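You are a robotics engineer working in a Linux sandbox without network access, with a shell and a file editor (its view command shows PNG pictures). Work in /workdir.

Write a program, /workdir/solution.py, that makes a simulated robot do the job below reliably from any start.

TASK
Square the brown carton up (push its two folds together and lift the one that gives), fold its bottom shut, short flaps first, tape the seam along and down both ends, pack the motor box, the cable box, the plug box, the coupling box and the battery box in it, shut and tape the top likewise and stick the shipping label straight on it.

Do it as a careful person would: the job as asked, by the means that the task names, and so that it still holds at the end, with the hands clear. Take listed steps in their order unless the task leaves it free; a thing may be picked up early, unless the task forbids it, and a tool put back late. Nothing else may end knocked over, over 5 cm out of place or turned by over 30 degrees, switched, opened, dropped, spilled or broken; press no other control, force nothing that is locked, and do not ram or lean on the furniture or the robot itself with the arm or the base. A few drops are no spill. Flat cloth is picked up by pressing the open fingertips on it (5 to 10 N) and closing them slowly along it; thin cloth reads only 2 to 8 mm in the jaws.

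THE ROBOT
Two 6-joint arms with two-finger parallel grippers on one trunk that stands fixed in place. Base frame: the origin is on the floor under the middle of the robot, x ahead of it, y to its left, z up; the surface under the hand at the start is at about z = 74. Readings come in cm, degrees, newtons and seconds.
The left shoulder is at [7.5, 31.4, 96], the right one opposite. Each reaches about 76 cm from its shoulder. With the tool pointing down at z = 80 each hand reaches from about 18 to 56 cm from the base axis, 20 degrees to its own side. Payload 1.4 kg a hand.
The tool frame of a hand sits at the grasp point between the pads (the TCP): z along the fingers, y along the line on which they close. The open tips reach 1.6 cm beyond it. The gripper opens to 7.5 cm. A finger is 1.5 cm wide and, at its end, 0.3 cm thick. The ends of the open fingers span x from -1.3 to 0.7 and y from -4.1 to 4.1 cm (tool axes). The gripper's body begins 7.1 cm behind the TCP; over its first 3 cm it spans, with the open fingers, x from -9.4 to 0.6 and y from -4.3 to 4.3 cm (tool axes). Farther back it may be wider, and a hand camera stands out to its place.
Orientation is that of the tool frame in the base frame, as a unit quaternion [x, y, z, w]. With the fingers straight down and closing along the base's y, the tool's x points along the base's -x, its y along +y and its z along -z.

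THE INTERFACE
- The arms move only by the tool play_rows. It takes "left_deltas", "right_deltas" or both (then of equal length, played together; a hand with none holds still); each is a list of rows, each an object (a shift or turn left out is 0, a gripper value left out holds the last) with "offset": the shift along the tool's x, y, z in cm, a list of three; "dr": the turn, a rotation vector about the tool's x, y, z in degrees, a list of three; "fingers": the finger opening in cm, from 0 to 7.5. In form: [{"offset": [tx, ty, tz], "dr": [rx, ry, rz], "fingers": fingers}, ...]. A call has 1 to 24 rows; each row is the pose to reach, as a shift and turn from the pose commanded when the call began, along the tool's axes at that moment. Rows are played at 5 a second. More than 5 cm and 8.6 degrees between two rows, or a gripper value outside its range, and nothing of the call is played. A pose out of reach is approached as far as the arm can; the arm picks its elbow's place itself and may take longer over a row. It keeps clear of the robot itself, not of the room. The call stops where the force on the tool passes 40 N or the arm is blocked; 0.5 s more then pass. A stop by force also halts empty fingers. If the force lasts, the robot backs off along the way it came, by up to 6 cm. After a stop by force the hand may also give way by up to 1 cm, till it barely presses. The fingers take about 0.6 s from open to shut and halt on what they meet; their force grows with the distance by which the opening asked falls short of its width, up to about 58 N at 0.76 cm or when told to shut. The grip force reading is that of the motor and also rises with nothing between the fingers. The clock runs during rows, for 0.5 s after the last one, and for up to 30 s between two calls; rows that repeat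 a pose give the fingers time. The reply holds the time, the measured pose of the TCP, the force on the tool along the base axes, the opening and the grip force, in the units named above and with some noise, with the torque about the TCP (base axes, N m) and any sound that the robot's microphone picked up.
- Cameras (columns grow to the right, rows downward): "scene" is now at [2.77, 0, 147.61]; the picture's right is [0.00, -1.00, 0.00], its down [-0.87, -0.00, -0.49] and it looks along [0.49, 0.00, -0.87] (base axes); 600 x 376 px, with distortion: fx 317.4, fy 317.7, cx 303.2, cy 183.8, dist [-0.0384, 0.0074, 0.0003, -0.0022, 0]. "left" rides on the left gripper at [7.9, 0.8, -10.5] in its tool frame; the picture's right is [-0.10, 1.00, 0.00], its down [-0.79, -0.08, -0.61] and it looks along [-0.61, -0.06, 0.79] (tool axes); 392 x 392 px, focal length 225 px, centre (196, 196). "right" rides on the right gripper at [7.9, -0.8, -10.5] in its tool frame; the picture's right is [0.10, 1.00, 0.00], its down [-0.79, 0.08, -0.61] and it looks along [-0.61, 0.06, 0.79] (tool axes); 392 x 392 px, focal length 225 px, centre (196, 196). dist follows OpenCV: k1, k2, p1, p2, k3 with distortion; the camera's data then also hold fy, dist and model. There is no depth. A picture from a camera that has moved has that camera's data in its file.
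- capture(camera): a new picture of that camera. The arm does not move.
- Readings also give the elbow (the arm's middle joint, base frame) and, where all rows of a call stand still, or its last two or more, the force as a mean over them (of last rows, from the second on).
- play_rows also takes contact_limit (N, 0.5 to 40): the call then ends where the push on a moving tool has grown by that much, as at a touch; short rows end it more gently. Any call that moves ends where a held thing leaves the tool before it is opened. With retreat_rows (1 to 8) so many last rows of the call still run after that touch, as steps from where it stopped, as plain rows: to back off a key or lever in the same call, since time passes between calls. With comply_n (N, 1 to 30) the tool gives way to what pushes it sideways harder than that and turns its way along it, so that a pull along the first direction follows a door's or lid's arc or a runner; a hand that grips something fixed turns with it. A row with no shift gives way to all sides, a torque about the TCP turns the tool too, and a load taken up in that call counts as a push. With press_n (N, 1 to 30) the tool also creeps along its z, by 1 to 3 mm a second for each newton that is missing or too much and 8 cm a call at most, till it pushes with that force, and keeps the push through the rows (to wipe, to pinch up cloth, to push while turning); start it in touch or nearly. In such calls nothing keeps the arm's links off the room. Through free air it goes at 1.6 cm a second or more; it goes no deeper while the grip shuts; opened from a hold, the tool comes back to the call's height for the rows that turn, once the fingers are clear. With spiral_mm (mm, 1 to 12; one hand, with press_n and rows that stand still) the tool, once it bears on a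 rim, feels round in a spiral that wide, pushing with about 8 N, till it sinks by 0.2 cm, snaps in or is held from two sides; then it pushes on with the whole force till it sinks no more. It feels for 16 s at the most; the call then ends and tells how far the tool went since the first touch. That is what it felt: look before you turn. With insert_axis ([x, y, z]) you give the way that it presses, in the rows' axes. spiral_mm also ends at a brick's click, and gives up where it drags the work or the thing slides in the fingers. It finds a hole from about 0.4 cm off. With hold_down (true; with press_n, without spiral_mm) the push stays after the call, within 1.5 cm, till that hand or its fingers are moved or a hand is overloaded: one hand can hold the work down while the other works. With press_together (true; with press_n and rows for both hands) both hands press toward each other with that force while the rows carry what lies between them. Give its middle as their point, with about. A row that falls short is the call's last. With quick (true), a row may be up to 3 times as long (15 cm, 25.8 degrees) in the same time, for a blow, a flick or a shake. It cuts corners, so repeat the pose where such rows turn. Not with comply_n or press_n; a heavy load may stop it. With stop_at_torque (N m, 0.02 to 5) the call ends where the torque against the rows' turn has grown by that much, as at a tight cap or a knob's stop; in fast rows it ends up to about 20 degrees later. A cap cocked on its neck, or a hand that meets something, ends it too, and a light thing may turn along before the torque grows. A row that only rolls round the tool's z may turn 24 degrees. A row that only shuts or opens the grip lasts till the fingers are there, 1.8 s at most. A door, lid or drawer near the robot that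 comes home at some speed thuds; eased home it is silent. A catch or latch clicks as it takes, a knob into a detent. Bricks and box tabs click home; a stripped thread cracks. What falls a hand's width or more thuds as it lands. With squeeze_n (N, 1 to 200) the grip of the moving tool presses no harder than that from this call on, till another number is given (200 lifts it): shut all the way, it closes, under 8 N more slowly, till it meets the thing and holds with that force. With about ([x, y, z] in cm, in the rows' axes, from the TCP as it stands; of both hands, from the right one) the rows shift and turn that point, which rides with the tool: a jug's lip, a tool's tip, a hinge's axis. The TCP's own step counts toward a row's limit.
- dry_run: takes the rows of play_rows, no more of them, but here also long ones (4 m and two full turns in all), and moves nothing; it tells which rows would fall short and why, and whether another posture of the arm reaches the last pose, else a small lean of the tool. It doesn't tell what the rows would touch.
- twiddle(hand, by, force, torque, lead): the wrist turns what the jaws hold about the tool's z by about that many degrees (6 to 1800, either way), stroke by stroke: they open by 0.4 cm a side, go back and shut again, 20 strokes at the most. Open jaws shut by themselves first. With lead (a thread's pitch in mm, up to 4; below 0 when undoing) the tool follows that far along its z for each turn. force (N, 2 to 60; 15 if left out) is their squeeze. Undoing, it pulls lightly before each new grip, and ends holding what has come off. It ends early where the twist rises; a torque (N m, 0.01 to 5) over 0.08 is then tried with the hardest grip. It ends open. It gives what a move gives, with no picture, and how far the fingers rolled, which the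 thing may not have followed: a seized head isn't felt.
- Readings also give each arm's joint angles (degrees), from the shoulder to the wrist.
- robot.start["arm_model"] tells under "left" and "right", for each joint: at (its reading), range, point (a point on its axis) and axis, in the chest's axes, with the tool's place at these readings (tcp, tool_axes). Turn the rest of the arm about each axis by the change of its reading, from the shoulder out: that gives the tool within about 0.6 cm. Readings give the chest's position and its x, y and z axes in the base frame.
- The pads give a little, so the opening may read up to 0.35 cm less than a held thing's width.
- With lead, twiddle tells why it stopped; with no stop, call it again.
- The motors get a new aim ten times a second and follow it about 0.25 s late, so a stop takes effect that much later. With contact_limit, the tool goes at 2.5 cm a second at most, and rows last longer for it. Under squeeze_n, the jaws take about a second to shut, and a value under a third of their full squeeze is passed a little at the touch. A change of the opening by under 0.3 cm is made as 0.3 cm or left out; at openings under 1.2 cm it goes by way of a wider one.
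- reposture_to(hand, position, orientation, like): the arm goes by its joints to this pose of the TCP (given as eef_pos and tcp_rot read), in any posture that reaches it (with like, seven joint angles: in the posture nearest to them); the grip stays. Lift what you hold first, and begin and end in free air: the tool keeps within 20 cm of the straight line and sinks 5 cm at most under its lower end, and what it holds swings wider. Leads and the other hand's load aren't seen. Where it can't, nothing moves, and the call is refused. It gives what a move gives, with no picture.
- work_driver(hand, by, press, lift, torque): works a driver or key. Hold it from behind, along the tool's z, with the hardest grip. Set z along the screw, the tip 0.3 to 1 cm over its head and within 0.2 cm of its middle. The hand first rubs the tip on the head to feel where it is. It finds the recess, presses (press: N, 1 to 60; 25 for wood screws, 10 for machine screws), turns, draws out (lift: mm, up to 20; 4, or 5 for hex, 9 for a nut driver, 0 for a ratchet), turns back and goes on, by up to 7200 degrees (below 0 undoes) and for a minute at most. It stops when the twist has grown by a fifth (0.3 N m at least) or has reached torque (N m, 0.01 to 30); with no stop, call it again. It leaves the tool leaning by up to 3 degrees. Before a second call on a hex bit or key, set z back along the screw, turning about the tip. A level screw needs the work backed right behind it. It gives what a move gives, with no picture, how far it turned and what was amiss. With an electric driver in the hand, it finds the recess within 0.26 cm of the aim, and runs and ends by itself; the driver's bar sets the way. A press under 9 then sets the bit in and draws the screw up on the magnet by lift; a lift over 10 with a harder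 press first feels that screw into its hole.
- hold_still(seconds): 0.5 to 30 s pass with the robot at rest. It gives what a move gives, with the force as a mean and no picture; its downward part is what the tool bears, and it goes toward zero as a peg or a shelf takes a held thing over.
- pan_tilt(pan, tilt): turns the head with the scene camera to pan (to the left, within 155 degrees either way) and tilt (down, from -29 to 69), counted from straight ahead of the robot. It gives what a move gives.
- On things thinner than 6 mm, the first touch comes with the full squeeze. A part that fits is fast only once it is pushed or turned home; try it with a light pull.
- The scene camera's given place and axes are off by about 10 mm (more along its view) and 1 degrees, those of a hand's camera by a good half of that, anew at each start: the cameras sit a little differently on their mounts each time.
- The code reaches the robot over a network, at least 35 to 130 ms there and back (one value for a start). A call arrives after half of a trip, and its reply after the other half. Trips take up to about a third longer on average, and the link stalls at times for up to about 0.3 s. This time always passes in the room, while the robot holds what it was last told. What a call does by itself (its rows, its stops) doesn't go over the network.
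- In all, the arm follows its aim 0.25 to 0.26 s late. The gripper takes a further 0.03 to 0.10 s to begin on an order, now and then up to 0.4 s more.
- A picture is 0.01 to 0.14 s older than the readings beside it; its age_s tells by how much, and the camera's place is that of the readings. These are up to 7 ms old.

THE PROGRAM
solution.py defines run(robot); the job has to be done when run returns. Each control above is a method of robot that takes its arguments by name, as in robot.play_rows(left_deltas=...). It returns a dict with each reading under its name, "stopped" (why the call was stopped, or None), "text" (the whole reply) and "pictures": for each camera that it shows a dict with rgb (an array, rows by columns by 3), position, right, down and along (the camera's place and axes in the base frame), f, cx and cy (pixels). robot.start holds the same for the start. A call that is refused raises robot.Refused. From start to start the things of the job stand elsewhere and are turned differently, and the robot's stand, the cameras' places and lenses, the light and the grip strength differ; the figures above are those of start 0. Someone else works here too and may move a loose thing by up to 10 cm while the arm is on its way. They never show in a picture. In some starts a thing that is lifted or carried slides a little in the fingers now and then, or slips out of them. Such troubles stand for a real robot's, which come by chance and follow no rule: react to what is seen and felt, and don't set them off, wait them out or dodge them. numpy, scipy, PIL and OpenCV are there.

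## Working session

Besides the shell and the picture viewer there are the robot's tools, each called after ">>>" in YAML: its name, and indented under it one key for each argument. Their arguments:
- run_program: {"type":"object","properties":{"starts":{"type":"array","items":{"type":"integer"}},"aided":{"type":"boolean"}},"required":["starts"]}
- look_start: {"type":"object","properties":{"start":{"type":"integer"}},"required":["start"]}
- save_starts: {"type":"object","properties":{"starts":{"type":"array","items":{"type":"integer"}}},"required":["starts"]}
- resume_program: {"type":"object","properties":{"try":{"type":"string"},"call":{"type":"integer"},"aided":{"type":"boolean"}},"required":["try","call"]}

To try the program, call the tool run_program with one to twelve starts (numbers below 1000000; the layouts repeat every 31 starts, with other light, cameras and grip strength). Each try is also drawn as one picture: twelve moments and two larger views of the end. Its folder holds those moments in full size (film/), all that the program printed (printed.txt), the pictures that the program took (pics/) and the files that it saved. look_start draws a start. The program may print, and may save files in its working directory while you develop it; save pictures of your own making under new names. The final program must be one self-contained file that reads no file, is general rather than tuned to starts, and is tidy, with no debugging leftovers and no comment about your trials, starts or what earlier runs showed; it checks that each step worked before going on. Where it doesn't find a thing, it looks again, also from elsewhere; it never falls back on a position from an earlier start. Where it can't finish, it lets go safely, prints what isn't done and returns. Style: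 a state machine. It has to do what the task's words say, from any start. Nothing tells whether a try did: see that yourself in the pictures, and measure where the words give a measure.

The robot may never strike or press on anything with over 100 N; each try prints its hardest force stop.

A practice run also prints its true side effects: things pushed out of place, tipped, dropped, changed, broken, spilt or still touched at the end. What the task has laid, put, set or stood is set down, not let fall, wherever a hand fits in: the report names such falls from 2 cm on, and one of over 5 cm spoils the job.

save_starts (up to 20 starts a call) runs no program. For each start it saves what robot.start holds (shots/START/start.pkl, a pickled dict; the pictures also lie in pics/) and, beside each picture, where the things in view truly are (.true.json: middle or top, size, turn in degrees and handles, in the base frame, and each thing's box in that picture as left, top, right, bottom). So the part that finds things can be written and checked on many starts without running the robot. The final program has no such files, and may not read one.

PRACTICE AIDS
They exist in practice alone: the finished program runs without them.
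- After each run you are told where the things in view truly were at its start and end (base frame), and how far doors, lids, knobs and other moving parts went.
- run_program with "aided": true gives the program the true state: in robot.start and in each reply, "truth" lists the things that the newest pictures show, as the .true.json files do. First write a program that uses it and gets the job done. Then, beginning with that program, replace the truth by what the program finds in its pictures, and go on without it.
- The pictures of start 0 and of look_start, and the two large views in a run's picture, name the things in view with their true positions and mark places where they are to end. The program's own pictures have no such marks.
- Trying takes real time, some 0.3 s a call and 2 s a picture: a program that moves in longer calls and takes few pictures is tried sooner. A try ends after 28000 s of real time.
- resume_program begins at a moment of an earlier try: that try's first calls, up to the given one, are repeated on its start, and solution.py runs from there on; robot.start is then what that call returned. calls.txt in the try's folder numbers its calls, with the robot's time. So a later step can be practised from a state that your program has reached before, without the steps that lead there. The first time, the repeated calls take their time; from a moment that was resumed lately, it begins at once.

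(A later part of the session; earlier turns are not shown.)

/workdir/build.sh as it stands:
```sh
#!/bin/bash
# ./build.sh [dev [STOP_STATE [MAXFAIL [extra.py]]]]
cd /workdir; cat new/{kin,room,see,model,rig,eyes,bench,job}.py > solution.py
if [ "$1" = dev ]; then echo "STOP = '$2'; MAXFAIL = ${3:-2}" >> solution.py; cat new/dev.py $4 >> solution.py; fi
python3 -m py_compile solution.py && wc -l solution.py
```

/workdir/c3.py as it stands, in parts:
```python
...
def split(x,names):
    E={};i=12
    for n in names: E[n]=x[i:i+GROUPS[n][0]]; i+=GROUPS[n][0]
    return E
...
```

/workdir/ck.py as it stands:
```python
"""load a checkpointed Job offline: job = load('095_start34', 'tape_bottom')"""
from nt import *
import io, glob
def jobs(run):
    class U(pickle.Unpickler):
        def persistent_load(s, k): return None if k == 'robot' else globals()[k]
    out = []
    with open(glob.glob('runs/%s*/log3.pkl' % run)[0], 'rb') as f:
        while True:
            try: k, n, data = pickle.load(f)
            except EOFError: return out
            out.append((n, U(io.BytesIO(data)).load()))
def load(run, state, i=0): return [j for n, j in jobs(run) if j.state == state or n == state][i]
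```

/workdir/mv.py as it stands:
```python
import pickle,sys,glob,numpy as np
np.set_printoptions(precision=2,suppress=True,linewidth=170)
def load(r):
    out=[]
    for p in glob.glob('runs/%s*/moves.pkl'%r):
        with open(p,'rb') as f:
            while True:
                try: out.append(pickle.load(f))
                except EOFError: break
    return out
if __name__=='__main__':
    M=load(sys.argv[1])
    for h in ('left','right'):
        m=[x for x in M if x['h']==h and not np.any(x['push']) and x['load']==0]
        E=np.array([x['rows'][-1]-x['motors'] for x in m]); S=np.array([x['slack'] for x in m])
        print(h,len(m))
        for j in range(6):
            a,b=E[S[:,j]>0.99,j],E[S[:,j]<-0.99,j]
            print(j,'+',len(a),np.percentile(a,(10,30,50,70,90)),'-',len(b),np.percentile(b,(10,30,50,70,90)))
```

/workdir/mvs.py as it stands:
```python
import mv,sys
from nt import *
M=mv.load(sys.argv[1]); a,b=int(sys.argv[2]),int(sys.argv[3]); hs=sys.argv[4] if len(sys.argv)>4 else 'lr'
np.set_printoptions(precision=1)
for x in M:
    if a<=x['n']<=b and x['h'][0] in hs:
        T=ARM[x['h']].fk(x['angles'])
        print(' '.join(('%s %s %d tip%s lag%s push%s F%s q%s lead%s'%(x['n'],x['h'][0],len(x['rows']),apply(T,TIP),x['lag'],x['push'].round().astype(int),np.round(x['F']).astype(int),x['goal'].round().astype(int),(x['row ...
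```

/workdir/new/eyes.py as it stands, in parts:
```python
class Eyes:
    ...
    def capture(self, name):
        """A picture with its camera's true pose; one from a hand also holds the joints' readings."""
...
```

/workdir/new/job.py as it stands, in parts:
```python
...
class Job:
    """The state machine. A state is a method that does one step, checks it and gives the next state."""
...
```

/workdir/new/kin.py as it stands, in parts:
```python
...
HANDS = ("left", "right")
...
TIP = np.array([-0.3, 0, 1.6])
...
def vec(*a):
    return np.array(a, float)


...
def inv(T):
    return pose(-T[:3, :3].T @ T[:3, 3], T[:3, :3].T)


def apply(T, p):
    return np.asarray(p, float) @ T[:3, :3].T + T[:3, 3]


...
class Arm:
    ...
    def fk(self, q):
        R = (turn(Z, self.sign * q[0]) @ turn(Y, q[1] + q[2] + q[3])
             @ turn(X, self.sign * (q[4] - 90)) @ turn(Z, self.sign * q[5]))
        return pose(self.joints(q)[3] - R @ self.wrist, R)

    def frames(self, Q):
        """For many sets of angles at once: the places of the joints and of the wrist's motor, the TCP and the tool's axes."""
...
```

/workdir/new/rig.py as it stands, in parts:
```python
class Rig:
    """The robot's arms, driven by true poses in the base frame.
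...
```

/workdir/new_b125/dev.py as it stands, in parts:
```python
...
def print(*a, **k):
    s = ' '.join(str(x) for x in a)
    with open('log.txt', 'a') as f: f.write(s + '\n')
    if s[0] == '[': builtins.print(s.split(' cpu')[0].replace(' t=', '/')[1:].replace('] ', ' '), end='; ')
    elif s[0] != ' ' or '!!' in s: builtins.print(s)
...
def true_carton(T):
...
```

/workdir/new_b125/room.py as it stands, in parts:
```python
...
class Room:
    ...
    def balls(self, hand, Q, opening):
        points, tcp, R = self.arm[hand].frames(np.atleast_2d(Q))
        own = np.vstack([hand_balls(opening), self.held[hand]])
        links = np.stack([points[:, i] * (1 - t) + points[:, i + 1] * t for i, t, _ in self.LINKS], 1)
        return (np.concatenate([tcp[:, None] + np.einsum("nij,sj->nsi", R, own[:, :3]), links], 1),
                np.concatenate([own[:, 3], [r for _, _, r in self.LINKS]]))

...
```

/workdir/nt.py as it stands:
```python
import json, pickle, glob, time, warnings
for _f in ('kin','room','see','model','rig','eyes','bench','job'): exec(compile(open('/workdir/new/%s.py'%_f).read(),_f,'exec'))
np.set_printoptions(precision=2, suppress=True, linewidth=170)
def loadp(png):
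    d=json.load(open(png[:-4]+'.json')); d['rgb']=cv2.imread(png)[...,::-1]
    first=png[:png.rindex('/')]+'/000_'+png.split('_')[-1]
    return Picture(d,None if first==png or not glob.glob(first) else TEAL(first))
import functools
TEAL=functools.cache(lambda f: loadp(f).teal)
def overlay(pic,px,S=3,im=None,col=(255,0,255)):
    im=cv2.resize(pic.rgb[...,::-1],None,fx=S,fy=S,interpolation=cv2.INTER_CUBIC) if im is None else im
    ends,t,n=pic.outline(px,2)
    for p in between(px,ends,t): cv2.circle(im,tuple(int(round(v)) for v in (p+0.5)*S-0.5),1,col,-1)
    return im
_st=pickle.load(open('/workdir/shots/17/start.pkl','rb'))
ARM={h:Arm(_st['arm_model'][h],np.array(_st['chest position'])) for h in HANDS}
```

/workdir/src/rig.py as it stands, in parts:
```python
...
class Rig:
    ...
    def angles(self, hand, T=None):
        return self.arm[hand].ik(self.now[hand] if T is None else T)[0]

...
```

View /workdir/runs/133_start47/film.png

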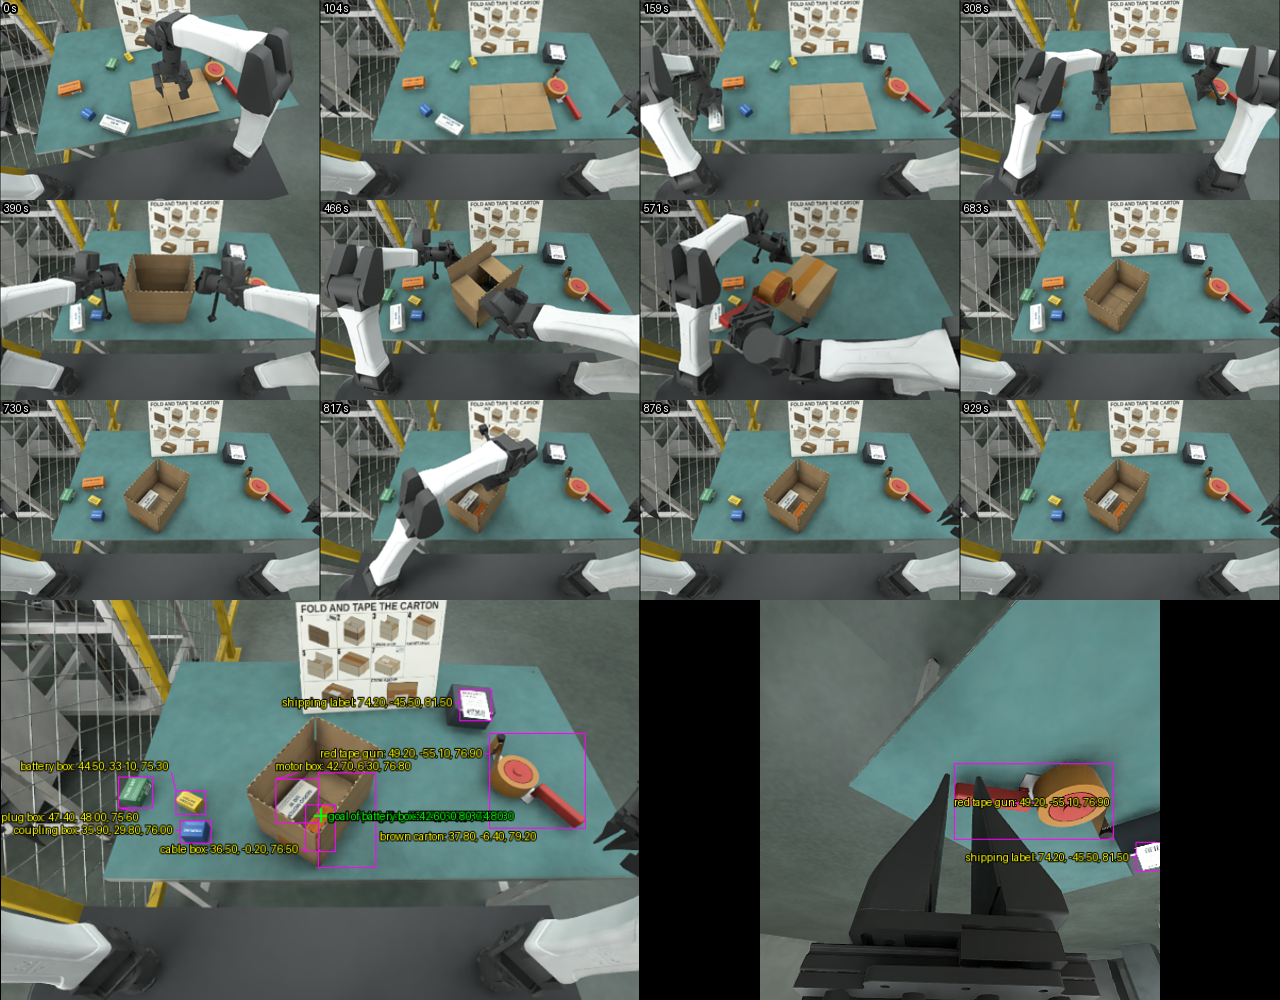

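```bash
cd /workdir && grep -n "^46[4-9]\|^47[0-3]\|^49[0-3]\|^50[3-6]" runs/133_start47/calls.txt | cut -c1-160; cat > a_.py <<'E'
from ck import *
import mv
j=load('133_start47',461)
M=mv.load('133_start47')
for x in M:
    if x['n'] in (464,465,466,468,469,470,471,485,486,487,488,489,490,491,493,494,502,503,506,507) and x['h']=='left':
        P=j.rig.arm['left'].frames(x['angles'][None])
        print(x['n'],len(x['rows']),x['angles'].round(),P[0][0].round().tolist(),P[1][0].round())
print(j.eyes.table.reshape(-1,2).round().tolist())
E
python3 a_.py; python3 sight.py 133_start47 424:plug 466:plug 421:plug 484:plug
```

```text
464:464 856.6 s play_rows
465:465 857.7 s hold_still
466:466 857.8 s capture
467:467 862.6 s play_rows
468:468 863.5 s play_rows
469:469 864.3 s play_rows
470:470 865.3 s play_rows
471:471 866.1 s play_rows
472:472 867.6 s play_rows
473:473 868.6 s play_rows
490:490 894.2 s capture
491:491 900.3 s play_rows
492:492 901.7 s play_rows
493:493 902.6 s play_rows
503:503 917.2 s hold_still
504:504 917.3 s capture
505:505 921.2 s play_rows
506:506 922.2 s play_rows
464 8 [-22.  -3. 111.  48.  88.  -7.] [[7.0, 31.0, 96.0], [6.0, 31.0, 122.0], [29.0, 40.0, 120.0], [32.0, 41.0, 114.0], [38.0, 44.0, 116.0]] [34. 42. 96.]
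468 2 [-37.  39.  67.  80.  64.  55.] [[7.0, 32.0, 96.0], [20.0, 42.0, 117.0], [40.0, 57.0, 116.0], [40.0, 57.0, 108.0], [45.0, 61.0, 108.0]] [43. 46. 95.]
469 1 [-37.  39.  67.  79.  64.  55.] [[7.0, 32.0, 96.0], [20.0, 42.0, 117.0], [40.0, 57.0, 116.0], [40.0, 57.0, 108.0], [45.0, 61.0, 108.0]] [43. 46. 95.]
485 23 [ 22.  -3. 149.   7. 134. -83.] [[7.0, 30.0, 96.0], [6.0, 30.0, 122.0], [23.0, 23.0, 106.0], [27.0, 22.0, 99.0], [32.0, 20.0, 102.0]] [36. 34. 91.]
488 18 [ -7.  -6. 106.  67.  99.  -5.] [[7.0, 31.0, 96.0], [5.0, 31.0, 122.0], [30.0, 34.0, 124.0], [31.0, 34.0, 117.0], [38.0, 35.0, 118.0]] [ 30.  37. 100.]
493 2 [-49.  32. 103.  78.  50.  85.] [[7.0, 32.0, 96.0], [16.0, 43.0, 118.0], [30.0, 59.0, 106.0], [27.0, 56.0, 99.0], [31.0, 60.0, 96.0]] [34. 43. 91.]
494 1 [-49.  32. 103.  78.  50.  85.] [[7.0, 32.0, 96.0], [16.0, 43.0, 118.0], [30.0, 59.0, 106.0], [27.0, 56.0, 99.0], [31.0, 61.0, 96.0]] [34. 43. 91.]
502 8 [-17.  -6. 112.  53.  89.  -2.] [[7.0, 31.0, 96.0], [5.0, 30.0, 122.0], [29.0, 38.0, 121.0], [31.0, 38.0, 114.0], [37.0, 40.0, 117.0]] [33. 39. 97.]
506 2 [-41.  32.  82.  75.  63.  28.] [[7.0, 32.0, 96.0], [17.0, 41.0, 119.0], [36.0, 57.0, 114.0], [35.0, 57.0, 107.0], [40.0, 61.0, 106.0]] [37. 45. 94.]
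507 1 [-41.  32.  82.  75.  63.  28.] [[7.0, 32.0, 96.0], [17.0, 41.0, 119.0], [36.0, 57.0, 114.0], [35.0, 57.0, 107.0], [40.0, 61.0, 106.0]] [37. 45. 94.]
[[103.0, 44.0], [103.0, 46.0], [103.0, 46.0], [102.0, 49.0], [101.0, 50.0], [101.0, 50.0], [100.0, 50.0], [90.0, 50.0], [72.0, 51.0], [30.0, 50.0], [29.0, 50.0], [28.0, 50.0], [25.0, 50.0], [25.0, 50.0], [25.0, 49.0], [24.0, 37.0], [24.0, 37.0], [24.0, 36.0], [24.0, 36.0], [25.0, -19.0], [25.0, -73.0], [26.0, -73.0], [31.0, -76.0], [34.0, -77.0], [37.0, -79.0], [38.0, -79.0], [83.0, -79.0], [86.0, -79.0], [96.0, -79.0], [101.0, -79.0], [101.0, -78.0], [102.0, -78.0], [102.0, -78.0]]
```

View /workdir/view/a.png

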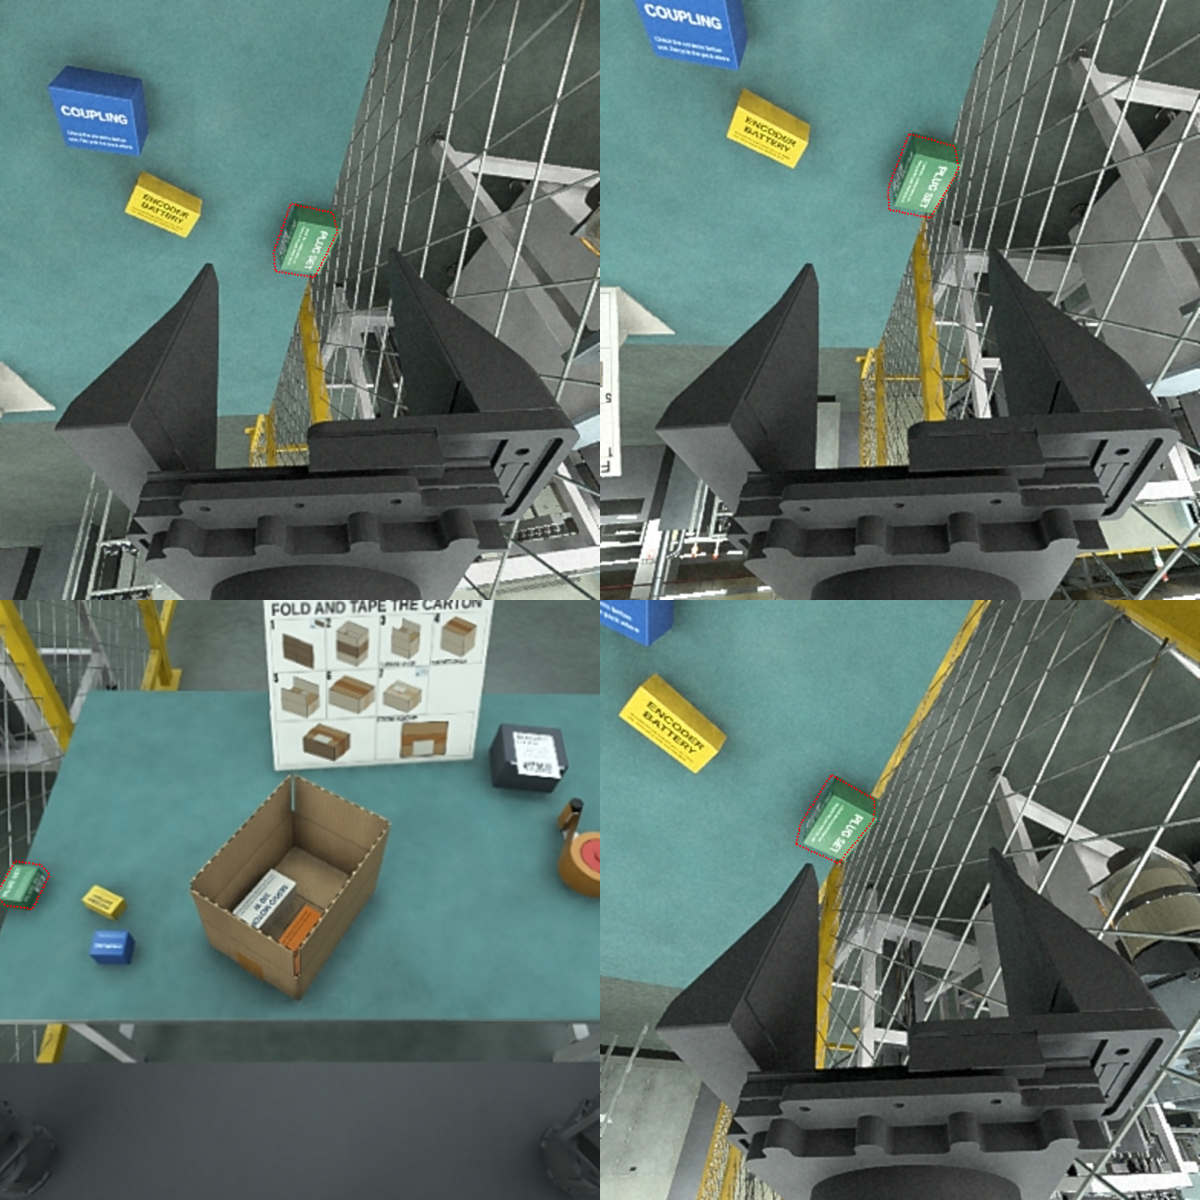

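```bash
cd /workdir && cat > a_.py <<'E'
from ck import *
for d in sorted(glob.glob('runs/13[03]_*'))+sorted(glob.glob('runs/12[0-9]_*')):
    try: js=jobs(d[5:])
    except Exception as e: continue
    js=[j for n,j in js if j.eyes.table is not None]
    if not js: continue
    j=js[0]; P=j.eyes.table.reshape(-1,2)
    side=P[(P[:,0]>35)&(P[:,0]<95)]
    print(d[5:], int(d.split('start')[1])%31, 'x %.0f %.0f y %.1f %.1f'%(P[:,0].min(),P[:,0].max(),P[:,1].min(),P[:,1].max()), 'start',np.round(j.rig.ideal['left'].fk(jobs(d[5:])[0][1].rig.goal['left'])[:3,3]))
c,r=j.room.balls('left',j.rig.PARKED,7.5); print('parked',(c[0,:,1]+r).round(1))
c,r=j.room.balls('left',vec(-42.7,5.3,104.5,70.2,90.7,-41.9),7.5); print('start',(c[0,:,1]+r).max())
c,r=j.room.balls('left',vec(-37,39,67,80,64,55),7.5); print('hit',(c[0,:,1]+r).round(1))
c,r=j.room.balls('left',vec(-49,32,103,78,50,85),7.5); print('hit',(c[0,:,1]+r).round(1))
c,r=j.room.balls('left',vec(-41,32,82,75,63,28),7.5); print('hit',(c[0,:,1]+r).round(1))
E
python3 a_.py 2>&1 | awk '!s[$2]++'
```

```text
130_start41 10 x 15 93 y -69.8 60.1 start [23. 49. 99.]
130_start42 11 x 30 108 y -69.7 60.1 start [28. 56. 95.]
130_start43 12 x 19 97 y -74.5 55.2 start [33. 22. 95.]
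130_start44 13 x 20 99 y -59.3 70.6 start [17. 53. 99.]
130_start45 14 x 25 102 y -65.1 64.5 start [33. 32. 98.]
130_start46 15 x 15 92 y -74.4 55.2 start [24. 49. 95.]
133_start31 0 x 20 98 y -74.6 55.4 start [34. 20. 95.]
133_start32 1 x 19 98 y -64.0 65.7 start [36. 33. 95.]
133_start33 2 x 19 98 y -69.1 61.5 start [34. 21. 96.]
133_start34 3 x 25 103 y -75.0 54.4 start [ 25.  48. 101.]
133_start47 16 x 24 103 y -79.4 50.8 start [26. 46. 95.]
133_start48 17 x 19 98 y -64.2 65.6 start [36. 28. 95.]
133_start49 18 x 24 104 y -63.5 66.1 start [21. 52. 99.]
133_start50 19 x 25 103 y -63.7 65.6 start [29. 26. 95.]
121_start36 5 x 20 98 y -74.1 55.4 start [23. 51. 95.]
125_start37 6 x 19 98 y -75.2 55.3 start [35. 19. 95.]
125_start38 7 x 25 103 y -59.3 70.6 start [24. 60. 95.]
125_start39 8 x 19 98 y -64.1 65.4 start [32. 22. 95.]
125_start40 9 x 17 93 y -74.8 55.3 start [35. 18. 95.]
parked [54.5 49.6 55.1 49.8 56.  50.7 57.5 52.4 55.2 52.6 59.3 56.7 56.1 56.  48.9 46.2 36.5 36.5 37.5 41.9 45.7 50.  55.8 55.2 58.1 61.1]
start 58.84423874919341
hit [45.7 46.4 46.8 47.6 48.9 49.7 52.2 52.9 53.4 53.8 58.3 58.7 58.  60.2 49.5 45.5 40.7 43.2 46.7 50.7 53.5 56.8 61.4 60.1 61.8 64.2]
hit [39.8 44.5 41.  46.  43.2 48.3 46.6 51.4 51.  53.4 52.5 55.  56.1 59.6 52.2 50.9 41.3 43.9 47.5 51.8 54.9 58.5 63.4 60.8 61.3 63.8]
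hit [46.8 44.9 48.  46.  50.2 48.1 53.4 51.4 54.1 53.1 58.8 57.8 58.  60.3 49.9 46.  40.5 42.7 46.  50.3 53.3 56.9 61.8 60.4 62.  64.6]
```

```bash
cd /workdir && python3 mvs.py 133_start32 167 183 | cut -c1-170; python3 mvs.py 133_start33 197 215 | cut -c1-170 | tail -22; python3 sight.py 133_start32 166:carton 170:carton 184:carton 235:carton 2>&1 | tail -1; grep -n capture runs/133_start32/calls.txt | sed -n '/16[0-9]\|17[0-9]\|18[0-9]/p' | head
```

```text
167 l 15 tip[36. 18.9 86.7] lag[-0. -0.2 0.3] push[0 0 0] F[6 0 0] q[ 3 -8 151 -6 64 16] lead[0 0 1 -2 -1 1]
167 r 15 tip[38.8 -11.5 86.4] lag[-0. -0. 0.1] push[0 0 0] F[1 -2 4] q[18 2 150 -26 70 20] lead[0 1 1 -2 -1 1]
168 l 2 tip[36.1 19.1 86.7] lag[0.1 -0. 0.4] push[0 0 0] F[-1 -3 3] q[ 3 -8 151 -6 64 16] lead[0 1 1 -2 -1 -1]
169 l 2 tip[36.1 19.1 86.4] lag[0. -0. 0.] push[0 0 0] F[0 -2 3] q[ 3 -8 151 -6 64 16] lead[0 1 1 -1 -1 -1]
169 r 2 tip[38.8 -11.3 86.3] lag[-0. 0.2 0. ] push[0 0 0] F[0 0 4] q[18 2 150 -26 70 20] lead[0 1 1 -1 -1 -1]
171 l 3 tip[35.8 17.6 83.4] lag[-0.3 0. -0. ] push[0 0 0] F[0 2 3] q[ 7 -1 155 -18 66 19] lead[0 1 1 -3 1 1]
171 r 3 tip[38.4 -10.1 83.1] lag[-0.3 -0.1 -0.2] push[0 0 0] F[1 -2 4] q[21 10 152 -37 73 21] lead[0 1 0 -1 1 1]
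172 l 2 tip[36.5 17.6 83.6] lag[0.4 -0. 0.2] push[0 0 0] F[0 3 3] q[ 7 -1 155 -18 66 19] lead[0 1 1 -1 1 1]
172 r 2 tip[38.7 -10. 83.5] lag[0.1 0. 0.2] push[0 0 0] F[-4 -2 2] q[21 10 152 -37 73 21] lead[0 1 -1 -1 -1 1]
173 l 2 tip[36.3 17.6 83.4] lag[0.2 0. 0. ] push[0 0 0] F[1 0 2] q[ 7 -1 155 -18 66 19] lead[0 1 1 1 1 1]
174 r 2 tip[38.4 -9.9 83.2] lag[-0.3 0. -0.1] push[0 0 0] F[-5 -3 1] q[21 10 152 -37 73 21] lead[0 1 -1 0 -1 -1]
176 l 34 tip[40.3 11.8 95.9] lag[-0.5 -0.5 -0.1] push[1 -8 0] F[-5 9 -4] q[16 -7 126 14 73 26] lead[2 1 -2 -2 -4 3]
176 r 34 tip[42.9 -12.3 95.4] lag[-0.3 -0. -0.5] push[-1 8 0] F[0 -5 -6] q[14 -4 129 2 67 17] lead[1 -1 -2 0 -8 1]
179 l 36 tip[40.9 9.3 92.9] lag[-0.7 -3.1 2. ] push[0 -8 0] F[-4 0 0] q[15 1 131 2 69 22] lead[0 1 -1 -1 -1 -1]
179 r 36 tip[41.2 -9.2 92.7] lag[-1.2 3.1 1.9] push[0 8 0] F[-8 -1 1] q[16 -1 139 -13 72 20] lead[0 1 -1 -1 -1 -1]
181 l 6 tip[41.6 16.4 91. ] lag[0. 0.1 0.1] push[0 0 0] F[6 -1 -1] q[ 7 0 132 5 64 16] lead[0 -1 1 1 -1 -1]
181 r 6 tip[42.5 -16.3 90.7] lag[0.1 0. -0.1] push[0 0 0] F[5 3 0] q[ 8 -3 141 -11 65 15] lead[-1 -1 1 2 -2 -1]
183 l 14 tip[23.7 51.2 94. ] lag[0. 0.1 0.3] push[0 0 0] F[-2 -4 -4] q[-50 0 110 60 90 0] lead[0 0 -1 0 1 -1]
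183 r 14 tip[23.7 -51. 93.6] lag[0.1 0. -0.2] push[0 0 0] F[-2 5 -3] q[-50 0 110 60 90 0] lead[-1 1 -2 1 1 -1]
198 l 15 tip[38.8 18.5 86.3] lag[0. -0.1 0.4] push[0 0 0] F[2 1 0] q[ 5 -2 151 -17 65 16] lead[0 0 1 -2 -1 1]
198 r 15 tip[40.4 -12.5 86.1] lag[-0.1 0.1 -0.1] push[0 0 0] F[1 -1 4] q[15 5 152 -35 69 17] lead[0 1 1 -1 -1 1]
199 l 2 tip[38.9 18.5 86.4] lag[0.1 -0.1 0.5] push[0 0 0] F[0 3 4] q[ 5 -2 151 -17 65 16] lead[1 1 1 -1 -1 1]
200 l 2 tip[38.7 18.5 86. ] lag[-0.1 -0.1 0. ] push[0 0 0] F[0 2 3] q[ 5 -2 151 -17 65 16] lead[1 1 0 1 -1 1]
200 r 2 tip[40.2 -12.5 86. ] lag[-0.2 0.1 -0.2] push[0 0 0] F[-1 2 2] q[15 5 152 -35 69 17] lead[0 1 0 2 -1 1]
201 r 2 tip[40.2 -12.6 86. ] lag[-0.3 -0. -0.3] push[0 0 0] F[-3 0 0] q[15 5 152 -35 69 17] lead[0 1 -2 2 1 1]
203 l 3 tip[38.7 17.3 82.8] lag[-0.2 0.2 -0.1] push[0 0 0] F[1 2 4] q[ 8 6 154 -29 68 19] lead[1 1 1 -3 1 1]
203 r 3 tip[40.1 -11.2 82.8] lag[-0.2 -0.1 -0.4] push[0 0 0] F[1 -1 3] q[18 14 153 -46 71 19] lead[1 1 1 -2 1 1]
204 l 2 tip[39.2 17.1 83.2] lag[0.3 0.1 0.3] push[0 0 0] F[2 3 4] q[ 8 6 154 -29 68 19] lead[1 1 1 -2 1 1]
204 r 2 tip[40.5 -11.1 83.2] lag[0.1 0. -0. ] push[0 0 0] F[4 0 -4] q[18 14 153 -46 71 19] lead[1 -1 1 -1 1 1]
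205 l 2 tip[38.9 17.1 83. ] lag[0. 0.1 0. ] push[0 0 0] F[2 2 3] q[ 8 6 154 -29 68 19] lead[1 1 1 0 1 1]
207 l 34 tip[42.5 12. 95.5] lag[-0.4 -0.6 -0.1] push[1 -8 0] F[-2 8 -5] q[16 -5 128 6 73 24] lead[2 -1 -2 -2 -4 3]
207 r 34 tip[44.1 -12.6 95.5] lag[-0.1 -0.1 -0.3] push[-1 8 0] F[0 -3 -5] q[13 -4 132 -6 67 16] lead[2 -1 -2 0 -8 1]
210 l 36 tip[44. 12.2 91.4] lag[0.3 -0.5 1. ] push[0 -8 0] F[-6 8 2] q[14 4 132 -6 69 20] lead[1 1 -1 -3 -7 1]
210 r 36 tip[43.5 -12.3 91.2] lag[0.1 0.2 0.5] push[0 8 0] F[-5 -5 2] q[15 1 142 -21 72 19] lead[1 1 -1 -3 -7 1]
212 l 6 tip[43.9 16.6 90.3] lag[0.2 -0. -0.1] push[0 0 0] F[7 -1 0] q[ 6 2 133 -3 64 15] lead[-1 -1 1 2 -2 -1]
212 r 6 tip[43.7 -16.7 90.8] lag[0.3 -0.1 0.1] push[0 0 0] F[5 1 -2] q[ 7 -1 143 -19 65 14] lead[-1 -1 1 2 -2 -1]
214 l 15 tip[23.6 50.8 93.8] lag[-0.1 -0.2 0.1] push[0 0 0] F[1 -1 -4] q[-50 0 110 60 90 0] lead[-1 0 -2 1 1 -1]
214 r 15 tip[23.7 -51.3 94. ] lag[0. -0.3 0.2] push[0 0 0] F[-2 6 -4] q[-50 0 110 60 90 0] lead[0 1 -1 1 1 0]
98:98 160.3 s capture
102:102 166.8 s capture
114:114 185.2 s capture
164:164 276.9 s capture
166:166 278.3 s capture
170:170 284.3 s capture
184:184 317.0 s capture
187:187 322.6 s capture
```

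```bash
cd /workdir && cat exp/t2d.py; ls runs/133_start32/film; python3 sight.py 133_start32 166:carton 170:carton 184:carton 235:carton
```

```text
_clamp = Job.clamp
def clamp(job, rate, ways):
    g = job.rig; _read = Rig.read
    def read(g, reply):
        _read(g, reply)
        job.eyes.capture('scene')
        F, th = true_carton(g.robot.truth)
        s = 'th%.0f ' % th
        if F is not None:
            s += ' '.join('%s' % apply(inv(F), apply(g.now[h], TIP + 0.55 * X)) for h in HANDS) + ' C%s z%s' % (F[:3, 3], (F[:3, 2] * 57.3).round())
            s += ' n' + ' '.join('%s' % ((g.now[h][:3, :3].T @ F[:3, :3] @ vec(sin(th), cos(th), 0)) * 57.3).round() for h in HANDS)
        print('  ', g.robot.n, s, *[apply(g.now[h], TIP) for h in HANDS])
        return reply
    Rig.read = read
    print('   clamp rate %.0f' % rate)
    try: _clamp(job, rate, ways)
    finally: Rig.read = _read
Job.clamp = clamp
00_0s.png
01_36s.png
02_78s.png
03_105s.png
04_134s.png
05_170s.png
06_206s.png
07_248s.png
08_317s.png
09_364s.png
10_399s.png
11_412s.png
```

View /workdir/view/a.png

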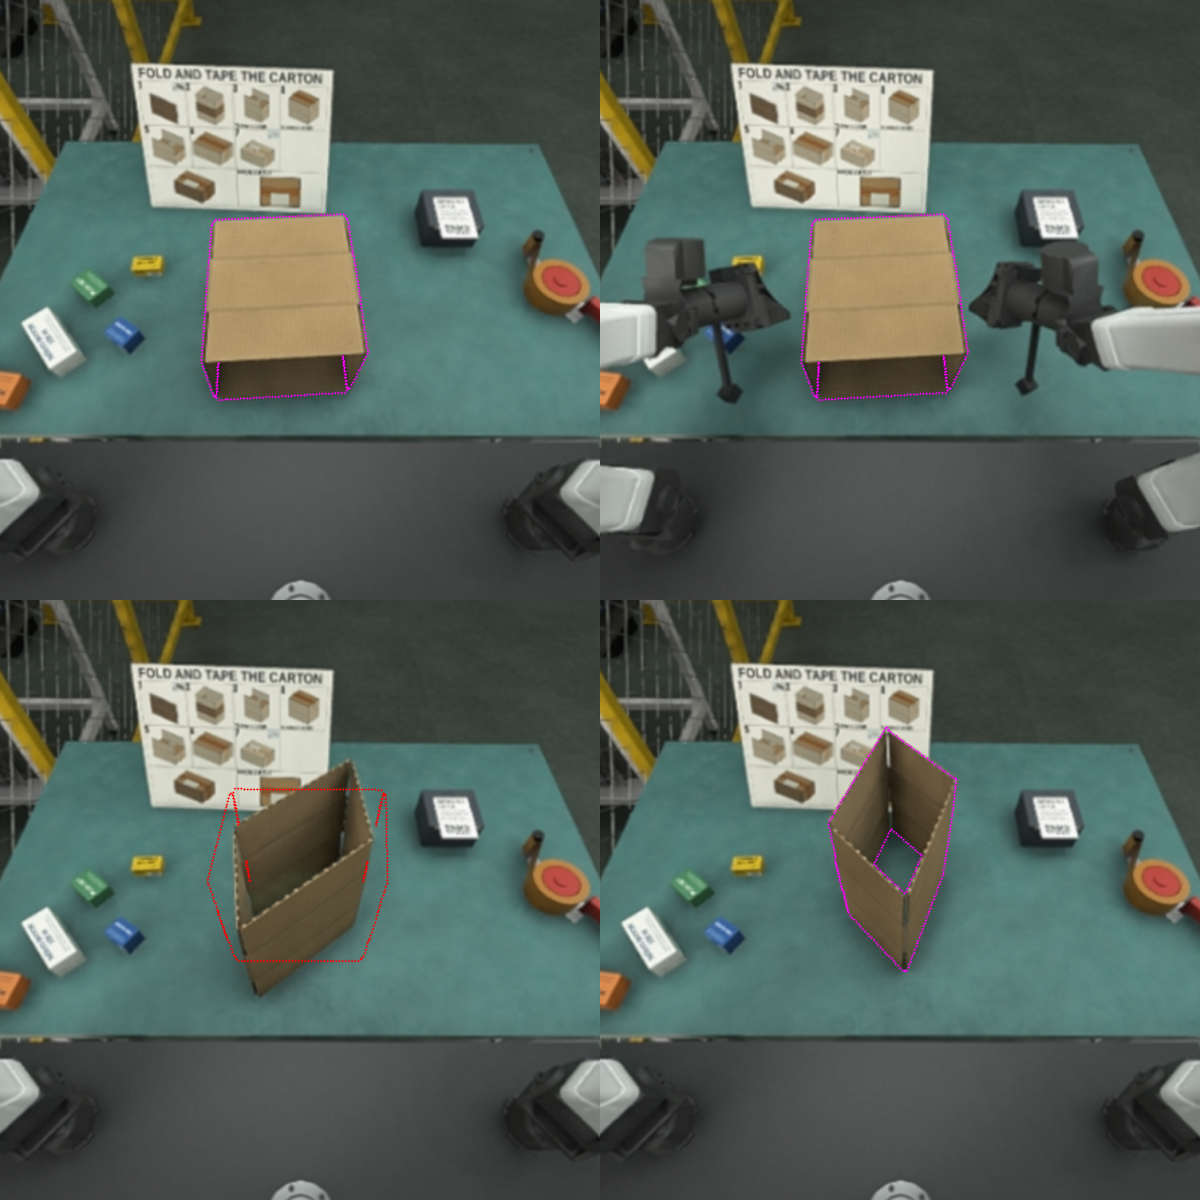

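```bash
cd /workdir && cat > exp/t2e.py <<'E'

_clamp = Job.clamp
def clamp(job, rate, ways):
    g = job.rig; _run = Rig.run
    def run_(g, angles, pushes=None, fingers=None, most_give=9.0):
        n = len(next(iter(angles.values())))
        for i in range(0, n, 5):
            _run(g, {h: a[i:i + 5] for h, a in angles.items()}, pushes and {h: a[i:i + 5] for h, a in pushes.items()}, fingers, most_give)
            if pushes is None: continue
            job.eyes.capture('scene')
            F, th = true_carton(g.robot.truth)
            s = 'th%.0f ' % th
            if F is not None:
                s += ' '.join('%s' % apply(inv(F), apply(g.now[h], TIP + 0.55 * X)) for h in HANDS) + ' C%s z%s x%s' % (F[:3, 3], (F[:3, 2] * 57.3).round(), (F[:3, 0] * 57.3).round())
            print('  ', g.robot.n, s, *[apply(g.now[h], TIP) for h in HANDS])
    Rig.run = run_
    print('   clamp rate %.0f' % rate)
    try: _clamp(job, rate, ways)
    finally: Rig.run = _run
Job.clamp = clamp
E
./build.sh dev bottom_short 1 exp/t2e.py
```

```text
2101 solution.py
```

>>> resume_program:
  try: "133_start32"
  call: 165
  aided: true

```text
start 32: the program ran to its end; ended at 329 s after 51 calls; force stops 0; side effects: none; picture: runs/134_start32/film.png
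truly, at the start (base frame, cm): brown carton middle [32.0, 8.1, 74.2], turned -65.0 degrees; motor box middle [36.8, 47.3, 76.1], turned 42.0 degrees; brown carton inside top [28.0, 6.2, 82.8], turned -65.0 degrees; cable box middle [59.9, 19.9, 75.8], turned 18.0 degrees; plug box middle [49.3, 43.7, 75.6], turned 51.0 degrees; coupling box middle [38.1, 34.2, 76.0], turned -124.0 degrees; battery box middle [47.3, 25.8, 75.3], turned -122.0 degrees; shipping label middle [64.1, -33.0, 81.5], turned -90.0 degrees; brown carton front bottom flap middle [23.5, 4.1, 74.2], turned to 0.0 degrees (shut 90.0, open 0.0); brown carton left bottom flap middle [22.4, 7.5, 74.9], turned to 0.0 degrees (shut 90.0, open 0.0); brown carton back bottom flap middle [30.7, -11.3, 75.2], turned to 0.0 degrees (shut 90.0, open 0.0); brown carton left wall middle [30.5, 11.3, 74.9], turned to 2.0 degrees (shut 90.0, open 0.0); brown carton back wall middle [39.2, -7.3, 75.2], turned to 178.0 degrees (shut 90.0, open 0.0); brown carton left top flap middle [38.7, 15.1, 74.9], turned to 0.0 degrees (shut 90.0, open 0.0); brown carton front top flap middle [40.5, 12.1, 74.2], turned to 0.0 degrees (shut 90.0, open 0.0); brown carton back top flap middle [47.7, -3.3, 75.2], turned to 0.0 degrees (shut 90.0, open 0.0)
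truly, at the end (base frame, cm): brown carton middle [33.4, 1.7, 87.6], turned -89.0 degrees; motor box middle [36.8, 47.3, 76.1], turned 42.0 degrees; brown carton inside top [42.0, 1.8, 92.1], turned -89.0 degrees; cable box middle [27.6, 55.9, 75.8], turned 82.0 degrees; plug box middle [49.3, 43.7, 75.6], turned 51.0 degrees; coupling box middle [38.1, 34.2, 76.0], turned -124.0 degrees; battery box middle [55.1, 33.3, 75.3], turned -86.0 degrees; shipping label middle [64.1, -33.0, 81.5], turned -90.0 degrees; red tape gun middle [46.5, -55.1, 76.9], turned 35.0 degrees; brown carton left bottom flap middle [41.8, 12.4, 96.6], turned to 0.0 degrees (shut 90.0, open 0.0); brown carton left wall middle [41.8, 12.4, 87.6], turned to 79.1 degrees (shut 90.0, open 0.0); brown carton right bottom flap middle [42.0, -12.0, 96.6], turned to -0.0 degrees (shut 90.0, open 0.0); brown carton right wall middle [42.0, -12.0, 87.6], turned to 79.1 degrees (shut 90.0, open 0.0)
truly, parts that move: brown carton front bottom flap turns from 90 (shut) to 0 (open) degrees: 0 at the start, 0 to 0.4 on the way, 0.4 at the end; brown carton left bottom flap turns from 90 (shut) to 0 (open) degrees: 0 at the start, 0 to 0 on the way, 0 at the end; brown carton back bottom flap turns from 90 (shut) to 0 (open) degrees: 0 at the start, 0 to 0.1 on the way, 0.1 at the end; brown carton left wall turns from 90 (shut) to 0 (open) degrees: 2 at the start, 2 to 135 on the way, 79.1 at the end; brown carton back wall turns from 90 (shut) to 0 (open) degrees: 178 at the start, 45 to 178 on the way, 100.9 at the end; brown carton left top flap turns from 90 (shut) to 0 (open) degrees: 0 at the start, 0 to 0.3 on the way, 0.3 at the end; brown carton front top flap turns from 90 (shut) to 0 (open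) degrees: 0 at the start, 0 to 0.1 on the way, 0.1 at the end; brown carton back top flap turns from 90 (shut) to 0 (open) degrees: 0 at the start, 0 to 0.2 on the way, 0.2 at the end
166/279 turn_over; 216/329 bottom_short;
```

```bash
cd /workdir && cat runs/134*/log.txt | sed 's/\[ */[/g; s/  */ /g' | cut -c1-200
```

```text
[166 t=279] turn_over cpu0
 167s carton [40 4 4 86] e[-0.6 0.3 0. ] -0 tilt0 th87 q0.78
 167s labe(63 -32 0)e(-1.2 0.8 0.0 0) q0.84
 167s moto(36 47 42)e(-0.7 -0.3 0.1 0) q0.96
 167s plug(49 43 52)e(-0.7 -0.3 -0.0 1) q0.86
 167s coup(38 34 148)e(-0.4 -0.2 -0.0 2) q0.86
 167s gun(46 -54 35)e(-0.5 0.8 0.0 -0) q0.87
 167s batt(54 33 0)e(-0.8 -0.2 -0.0 -4) q0.63
 167s cabl(27 56 82)e(-0.6 -0.3 -0.0 0) q0.74
 clamp rate 24
 173 th87 [14.2 -0.1 -3.5] [-13.7 0. -3.2] C[40.6 3.7 82.9] z[57. 4. 0.] x[-4. 57. 0.] [36.6 17.7 83.1] [38.7 -10.3 83.2]
 178 th87 [12.4 -0. -3.2] [-12.3 0. -3.3] C[40.7 3.9 82.9] z[57. 4. 0.] x[-4. 57. 0.] [37.1 16.1 83.2] [38.6 -8.7 83.2]
 180 th84 [12.3 0.1 -3.1] [-12.1 0. -3.3] C[41. 3.2 84. ] z[57. 4. -5.] x[-4. 57. 0.] [37.5 15.3 84.8] [39. -9.2 84.7]
 182 th83 [12.3 0.1 -3.1] [-12.1 0.1 -3.3] C[41.6 2.5 85.8] z[56. 4. -13.] x[-4. 57. 0.] [38.2 14.7 87. ] [39.8 -9.9 86.9]
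 184 th83 [12.3 0. -3.1] [-12.1 0. -3.3] C[42.2 1.9 87.6] z[52. 4. -23.] x[-5. 57. 0.] [38.8 14. 89.1] [40.7 -10.5 89.3]
 186 th83 [12.3 0.1 -3. ] [-12.1 0. -3.2] C[42.6 1.2 89.2] z[46. 4. -34.] x[-5. 57. -0.] [39.6 13.4 91.4] [41.4 -11.2 91.5]
 188 th81 [12.3 0.4 -2.9] [-12.2 0.2 -3.4] C[39.7 0.3 90.3] z[-16. 1. -55.] x[-4. 57. 2.] [40.5 12.7 93.8] [42.1 -11.9 93.5]
 190 th80 [12.2 0.5 -3.2] [-12.1 0.1 -3.4] C[41. -0.2 92.1] z[-7. 2. -57.] x[-5. 57. 2.] [41.3 12.1 95.9] [42.8 -12.4 95.3]
 193 th80 [12.3 0.5 -3.1] [-12.2 0.2 -3.5] C[38.2 -0. 91.8] z[-7. 1. -57.] x[-4. 57. 2.] [38.7 12.3 95.4] [40. -12.3 95.3]
 195 th80 [12.3 0.5 -3.1] [-12.2 0.1 -3.6] C[35.7 0. 91.9] z[-6. 1. -57.] x[-2. 57. 1.] [36.5 12.3 95.5] [37.2 -12.3 95.6]
 197 th80 [12.3 0.5 -3.1] [-12.3 0.1 -3.5] C[33.2 0.1 92. ] z[-6. 1. -57.] x[-0. 57. 1.] [34.4 12.4 95.6] [34.2 -12.3 95.6]
 199 th80 [12.3 0.4 -3.2] [-12.3 0. -3.5] C[33.4 0. 89.1] z[-6. 2. -57.] x[-1. 57. 2.] [34.4 12.3 92.9] [34.3 -12.4 92.6]
 201 th80 [12.2 0.4 -3. ] [-12.2 -0. -3.5] C[36.3 0.1 89. ] z[-5. 2. -57.] x[-0. 57. 2.] [37.4 12.4 92.7] [37. -12.2 92.5]
 203 th80 [12.2 0.3 -3.1] [-12.2 0. -3.5] C[39. 0.2 88.5] z[-5. 1. -57.] x[-0. 57. 1.] [39.9 12.4 92. ] [39.7 -12.1 92.2]
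 205 th79 [12.1 0.3 -3. ] [-12.2 0. -3.4] C[41.9 0.2 87.6] z[0. 0. -57.] x[-1. 57. 0.] [42.4 12.4 91. ] [42.4 -12.1 91.5]
 207 th79 [12.1 0.3 -3.1] [-12.1 -0. -3.4] C[41.9 0.2 87.6] z[0. 0. -57.] x[-1. 57. 0.] [42.5 12.4 91. ] [42.4 -12. 91.5]
 210 th79 [15.1 0.4 -2.8] [-15.4 -0.2 -2.7] C[41.9 0.2 87.6] z[0. 0. -57.] x[-1. 57. 0.] [42.6 15.4 90.7] [42.3 -15.3 90.7]
 212 th79 [16.3 0.4 -2.8] [-16.7 -0.2 -2.7] C[41.9 0.2 87.6] z[0. 0. -57.] x[-1. 57. 0.] [42.5 16.6 90.7] [42.3 -16.5 90.7]
 215s carton [41 0 -89 100 0 0 3 1] e[-0.4 0.2 -0.1] 0 tilt0 th79 q0.77
[216 t=329] bottom_short cpu4
```

```bash
cd /workdir && for d in runs/12[1-9]_* runs/13[03]_*; do f=$d/log.txt; [ -f $f ] || continue; a=$(sed -n '/\] turn_over/,/\] bottom_short/p' $f | grep carton | sed 's/\[ */[/g; s/  */ /g' | awk '{printf "%s | ", $0}' | cut -c1-190); [ -n "$a" ] && echo "${d:5} $a"; done
```

```text
125_start31  193s carton [35 4 14 84] e[-0.7 0.3 -0. ] 0 tilt0 th87 q0.73 |  208s carton [41 0 -88 103 0 0 3 3] e[-0.4 0.2 -0. ] -0 tilt0 th76 q0.69 | 
125_start37  189s carton [41 -2 -20 89] e[-0.7 -0.2 0. ] -1 tilt0 th87 q0.69 |  206s carton [42 0 -90 95 0 2 3 0] e[-0.4 -0.1 -0.1] -0 tilt0 th86 q0.74 | 
125_start38  232s carton [48 6 -26 86] e[-0.5 -0.1 0.1] -0 tilt1 th90 q0.71 |  249s carton [42 0 -91 95 1 1 5 3] e[0. -0.1 -0. ] 0 tilt0 th86 q0.81 | 
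125_start39  195s carton [37 0 -16 88] e[-0.6 -0.2 0. ] -0 tilt0 th87 q0.70 |  211s carton [41 0 -91 95 1 0 4 3] e[-0.6 0. -0. ] 1 tilt0 th84 q0.75 | 
127_start38  201s carton [41 4 3 84] e[-0.3 0.2 0. ] 0 tilt0 th87 q0.67 |  216s carton [42 0 -90 93 0 1 5 2] e[-0.1 -0.1 -0. ] 0 tilt0 th87 q0.76 | 
128_start40  219s carton [41 5 1 81] e[-0.4 0.8 -0.1] 0 tilt0 th87 q0.67 |  236s carton [42 0 -90 97 -1 1 5 2] e[-0.1 0.2 -0. ] -0 tilt0 th81 q0.68 | 
130_start41  226s carton [41 5 3 85] q0.64 |  245s carton [42 0 -88 102 1 0 3 3] e[-0.4 0.3 -0.1] 0 tilt0 th77 q0.68 | 
130_start42  249s carton [41 4 3 85] e[-0.6 0.3 0. ] 0 tilt0 th88 q0.69 |  268s carton [42 0 -89 101 0 0 2 2] e[-0.3 0.2 -0. ] -0 tilt0 th78 q0.78 | 
130_start43  185s carton [42 7 2 77] e[-0.7 1.5 -0.2] 0 tilt0 th87 q0.61 |  187s carton [42 5 2 83] e[-0.6 0.4 -0. ] 0 tilt0 th87 q0.60 | Could not stand the carton bottom up: the carton is no longer wh
130_start44  161s carton [41 5 3 85] e[-0.1 0.4 0. ] -0 tilt0 th90 q0.74 |  178s carton [42 0 -90 100 1 0 4 2] e[0.2 0.4 -0. ] -0 tilt0 th79 q0.71 | 
130_start45  176s carton [41 5 2 83] q0.66 |  189s carton [42 0 -90 93 0 4 3 -1] e[-0.5 -0.1 -0. ] 1 tilt0 th88 q0.72 | 
130_start46  203s carton [41 7 3 96] e[-0.7 -0.8 0. ] -0 tilt0 th93 q0.61 |  219s carton [42 0 -89 94 0 0 4 3] e[-0.5 -0. -0. ] 0 tilt0 th86 q0.72 | 
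133_start31  229s carton [40 3 4 87] e[-0.7 -0.1 0. ] 0 tilt0 th87 q0.79 |  243s carton [41 0 -88 99 0 -1 1 1] e[-0.6 0.2 -0. ] 0 tilt0 th79 q0.73 | 
133_start32  166s carton [40 5 4 86] e[-0.6 0.3 0. ] -0 tilt0 th90 q0.78 |  184s carton UNSEEN q0.35 |  187H carton [42 3 -49 98 1 0 14 -4] e[-1.2 2.7 -0.1] 2 tilt0 th57 q0.49 | 
133_start33  197s carton [41 4 4 86] q0.80 |  215s carton [42 0 -90 94 0 -1 2 1] e[-0.7 -0.2 -0. ] 1 tilt0 th86 q0.74 | 
133_start34  256s carton [41 4 4 87] q0.74 |  271s carton [42 0 -88 100 0 2 3 -1] e[-0.6 0.2 -0. ] 0 tilt0 th80 q0.87 | 
133_start47  216s carton [41 3 2 87] e[-0.6 -0.1 0. ] 0 tilt0 th87 q0.79 |  233s carton [41 0 -91 94 0 -1 0 0] e[-0.6 0. -0. ] -0 tilt0 th85 q0.83 | 
133_start48  153s carton [41 4 3 87] q0.80 |  167s carton [41 0 -91 93 0 0 2 0] e[-0.4 -0. -0. ] 0 tilt0 th87 q0.74 | 
133_start49  187s carton [42 3 2 87] e[-0.5 -0.2 0. ] -0 tilt0 th87 q0.78 |  204s carton [41 0 -92 94 0 -1 2 2] e[-0.5 -0.2 -0.1] -1 tilt0 th86 q0.77 | 
133_start50  151s carton [41 4 3 87] e[-0.5 0. 0. ] 1 tilt0 th88 q0.77 |  167s carton [41 0 -90 93 0 -1 2 2] e[-0.4 0.1 -0. ] 0 tilt0 th86 q0.78 | 
```

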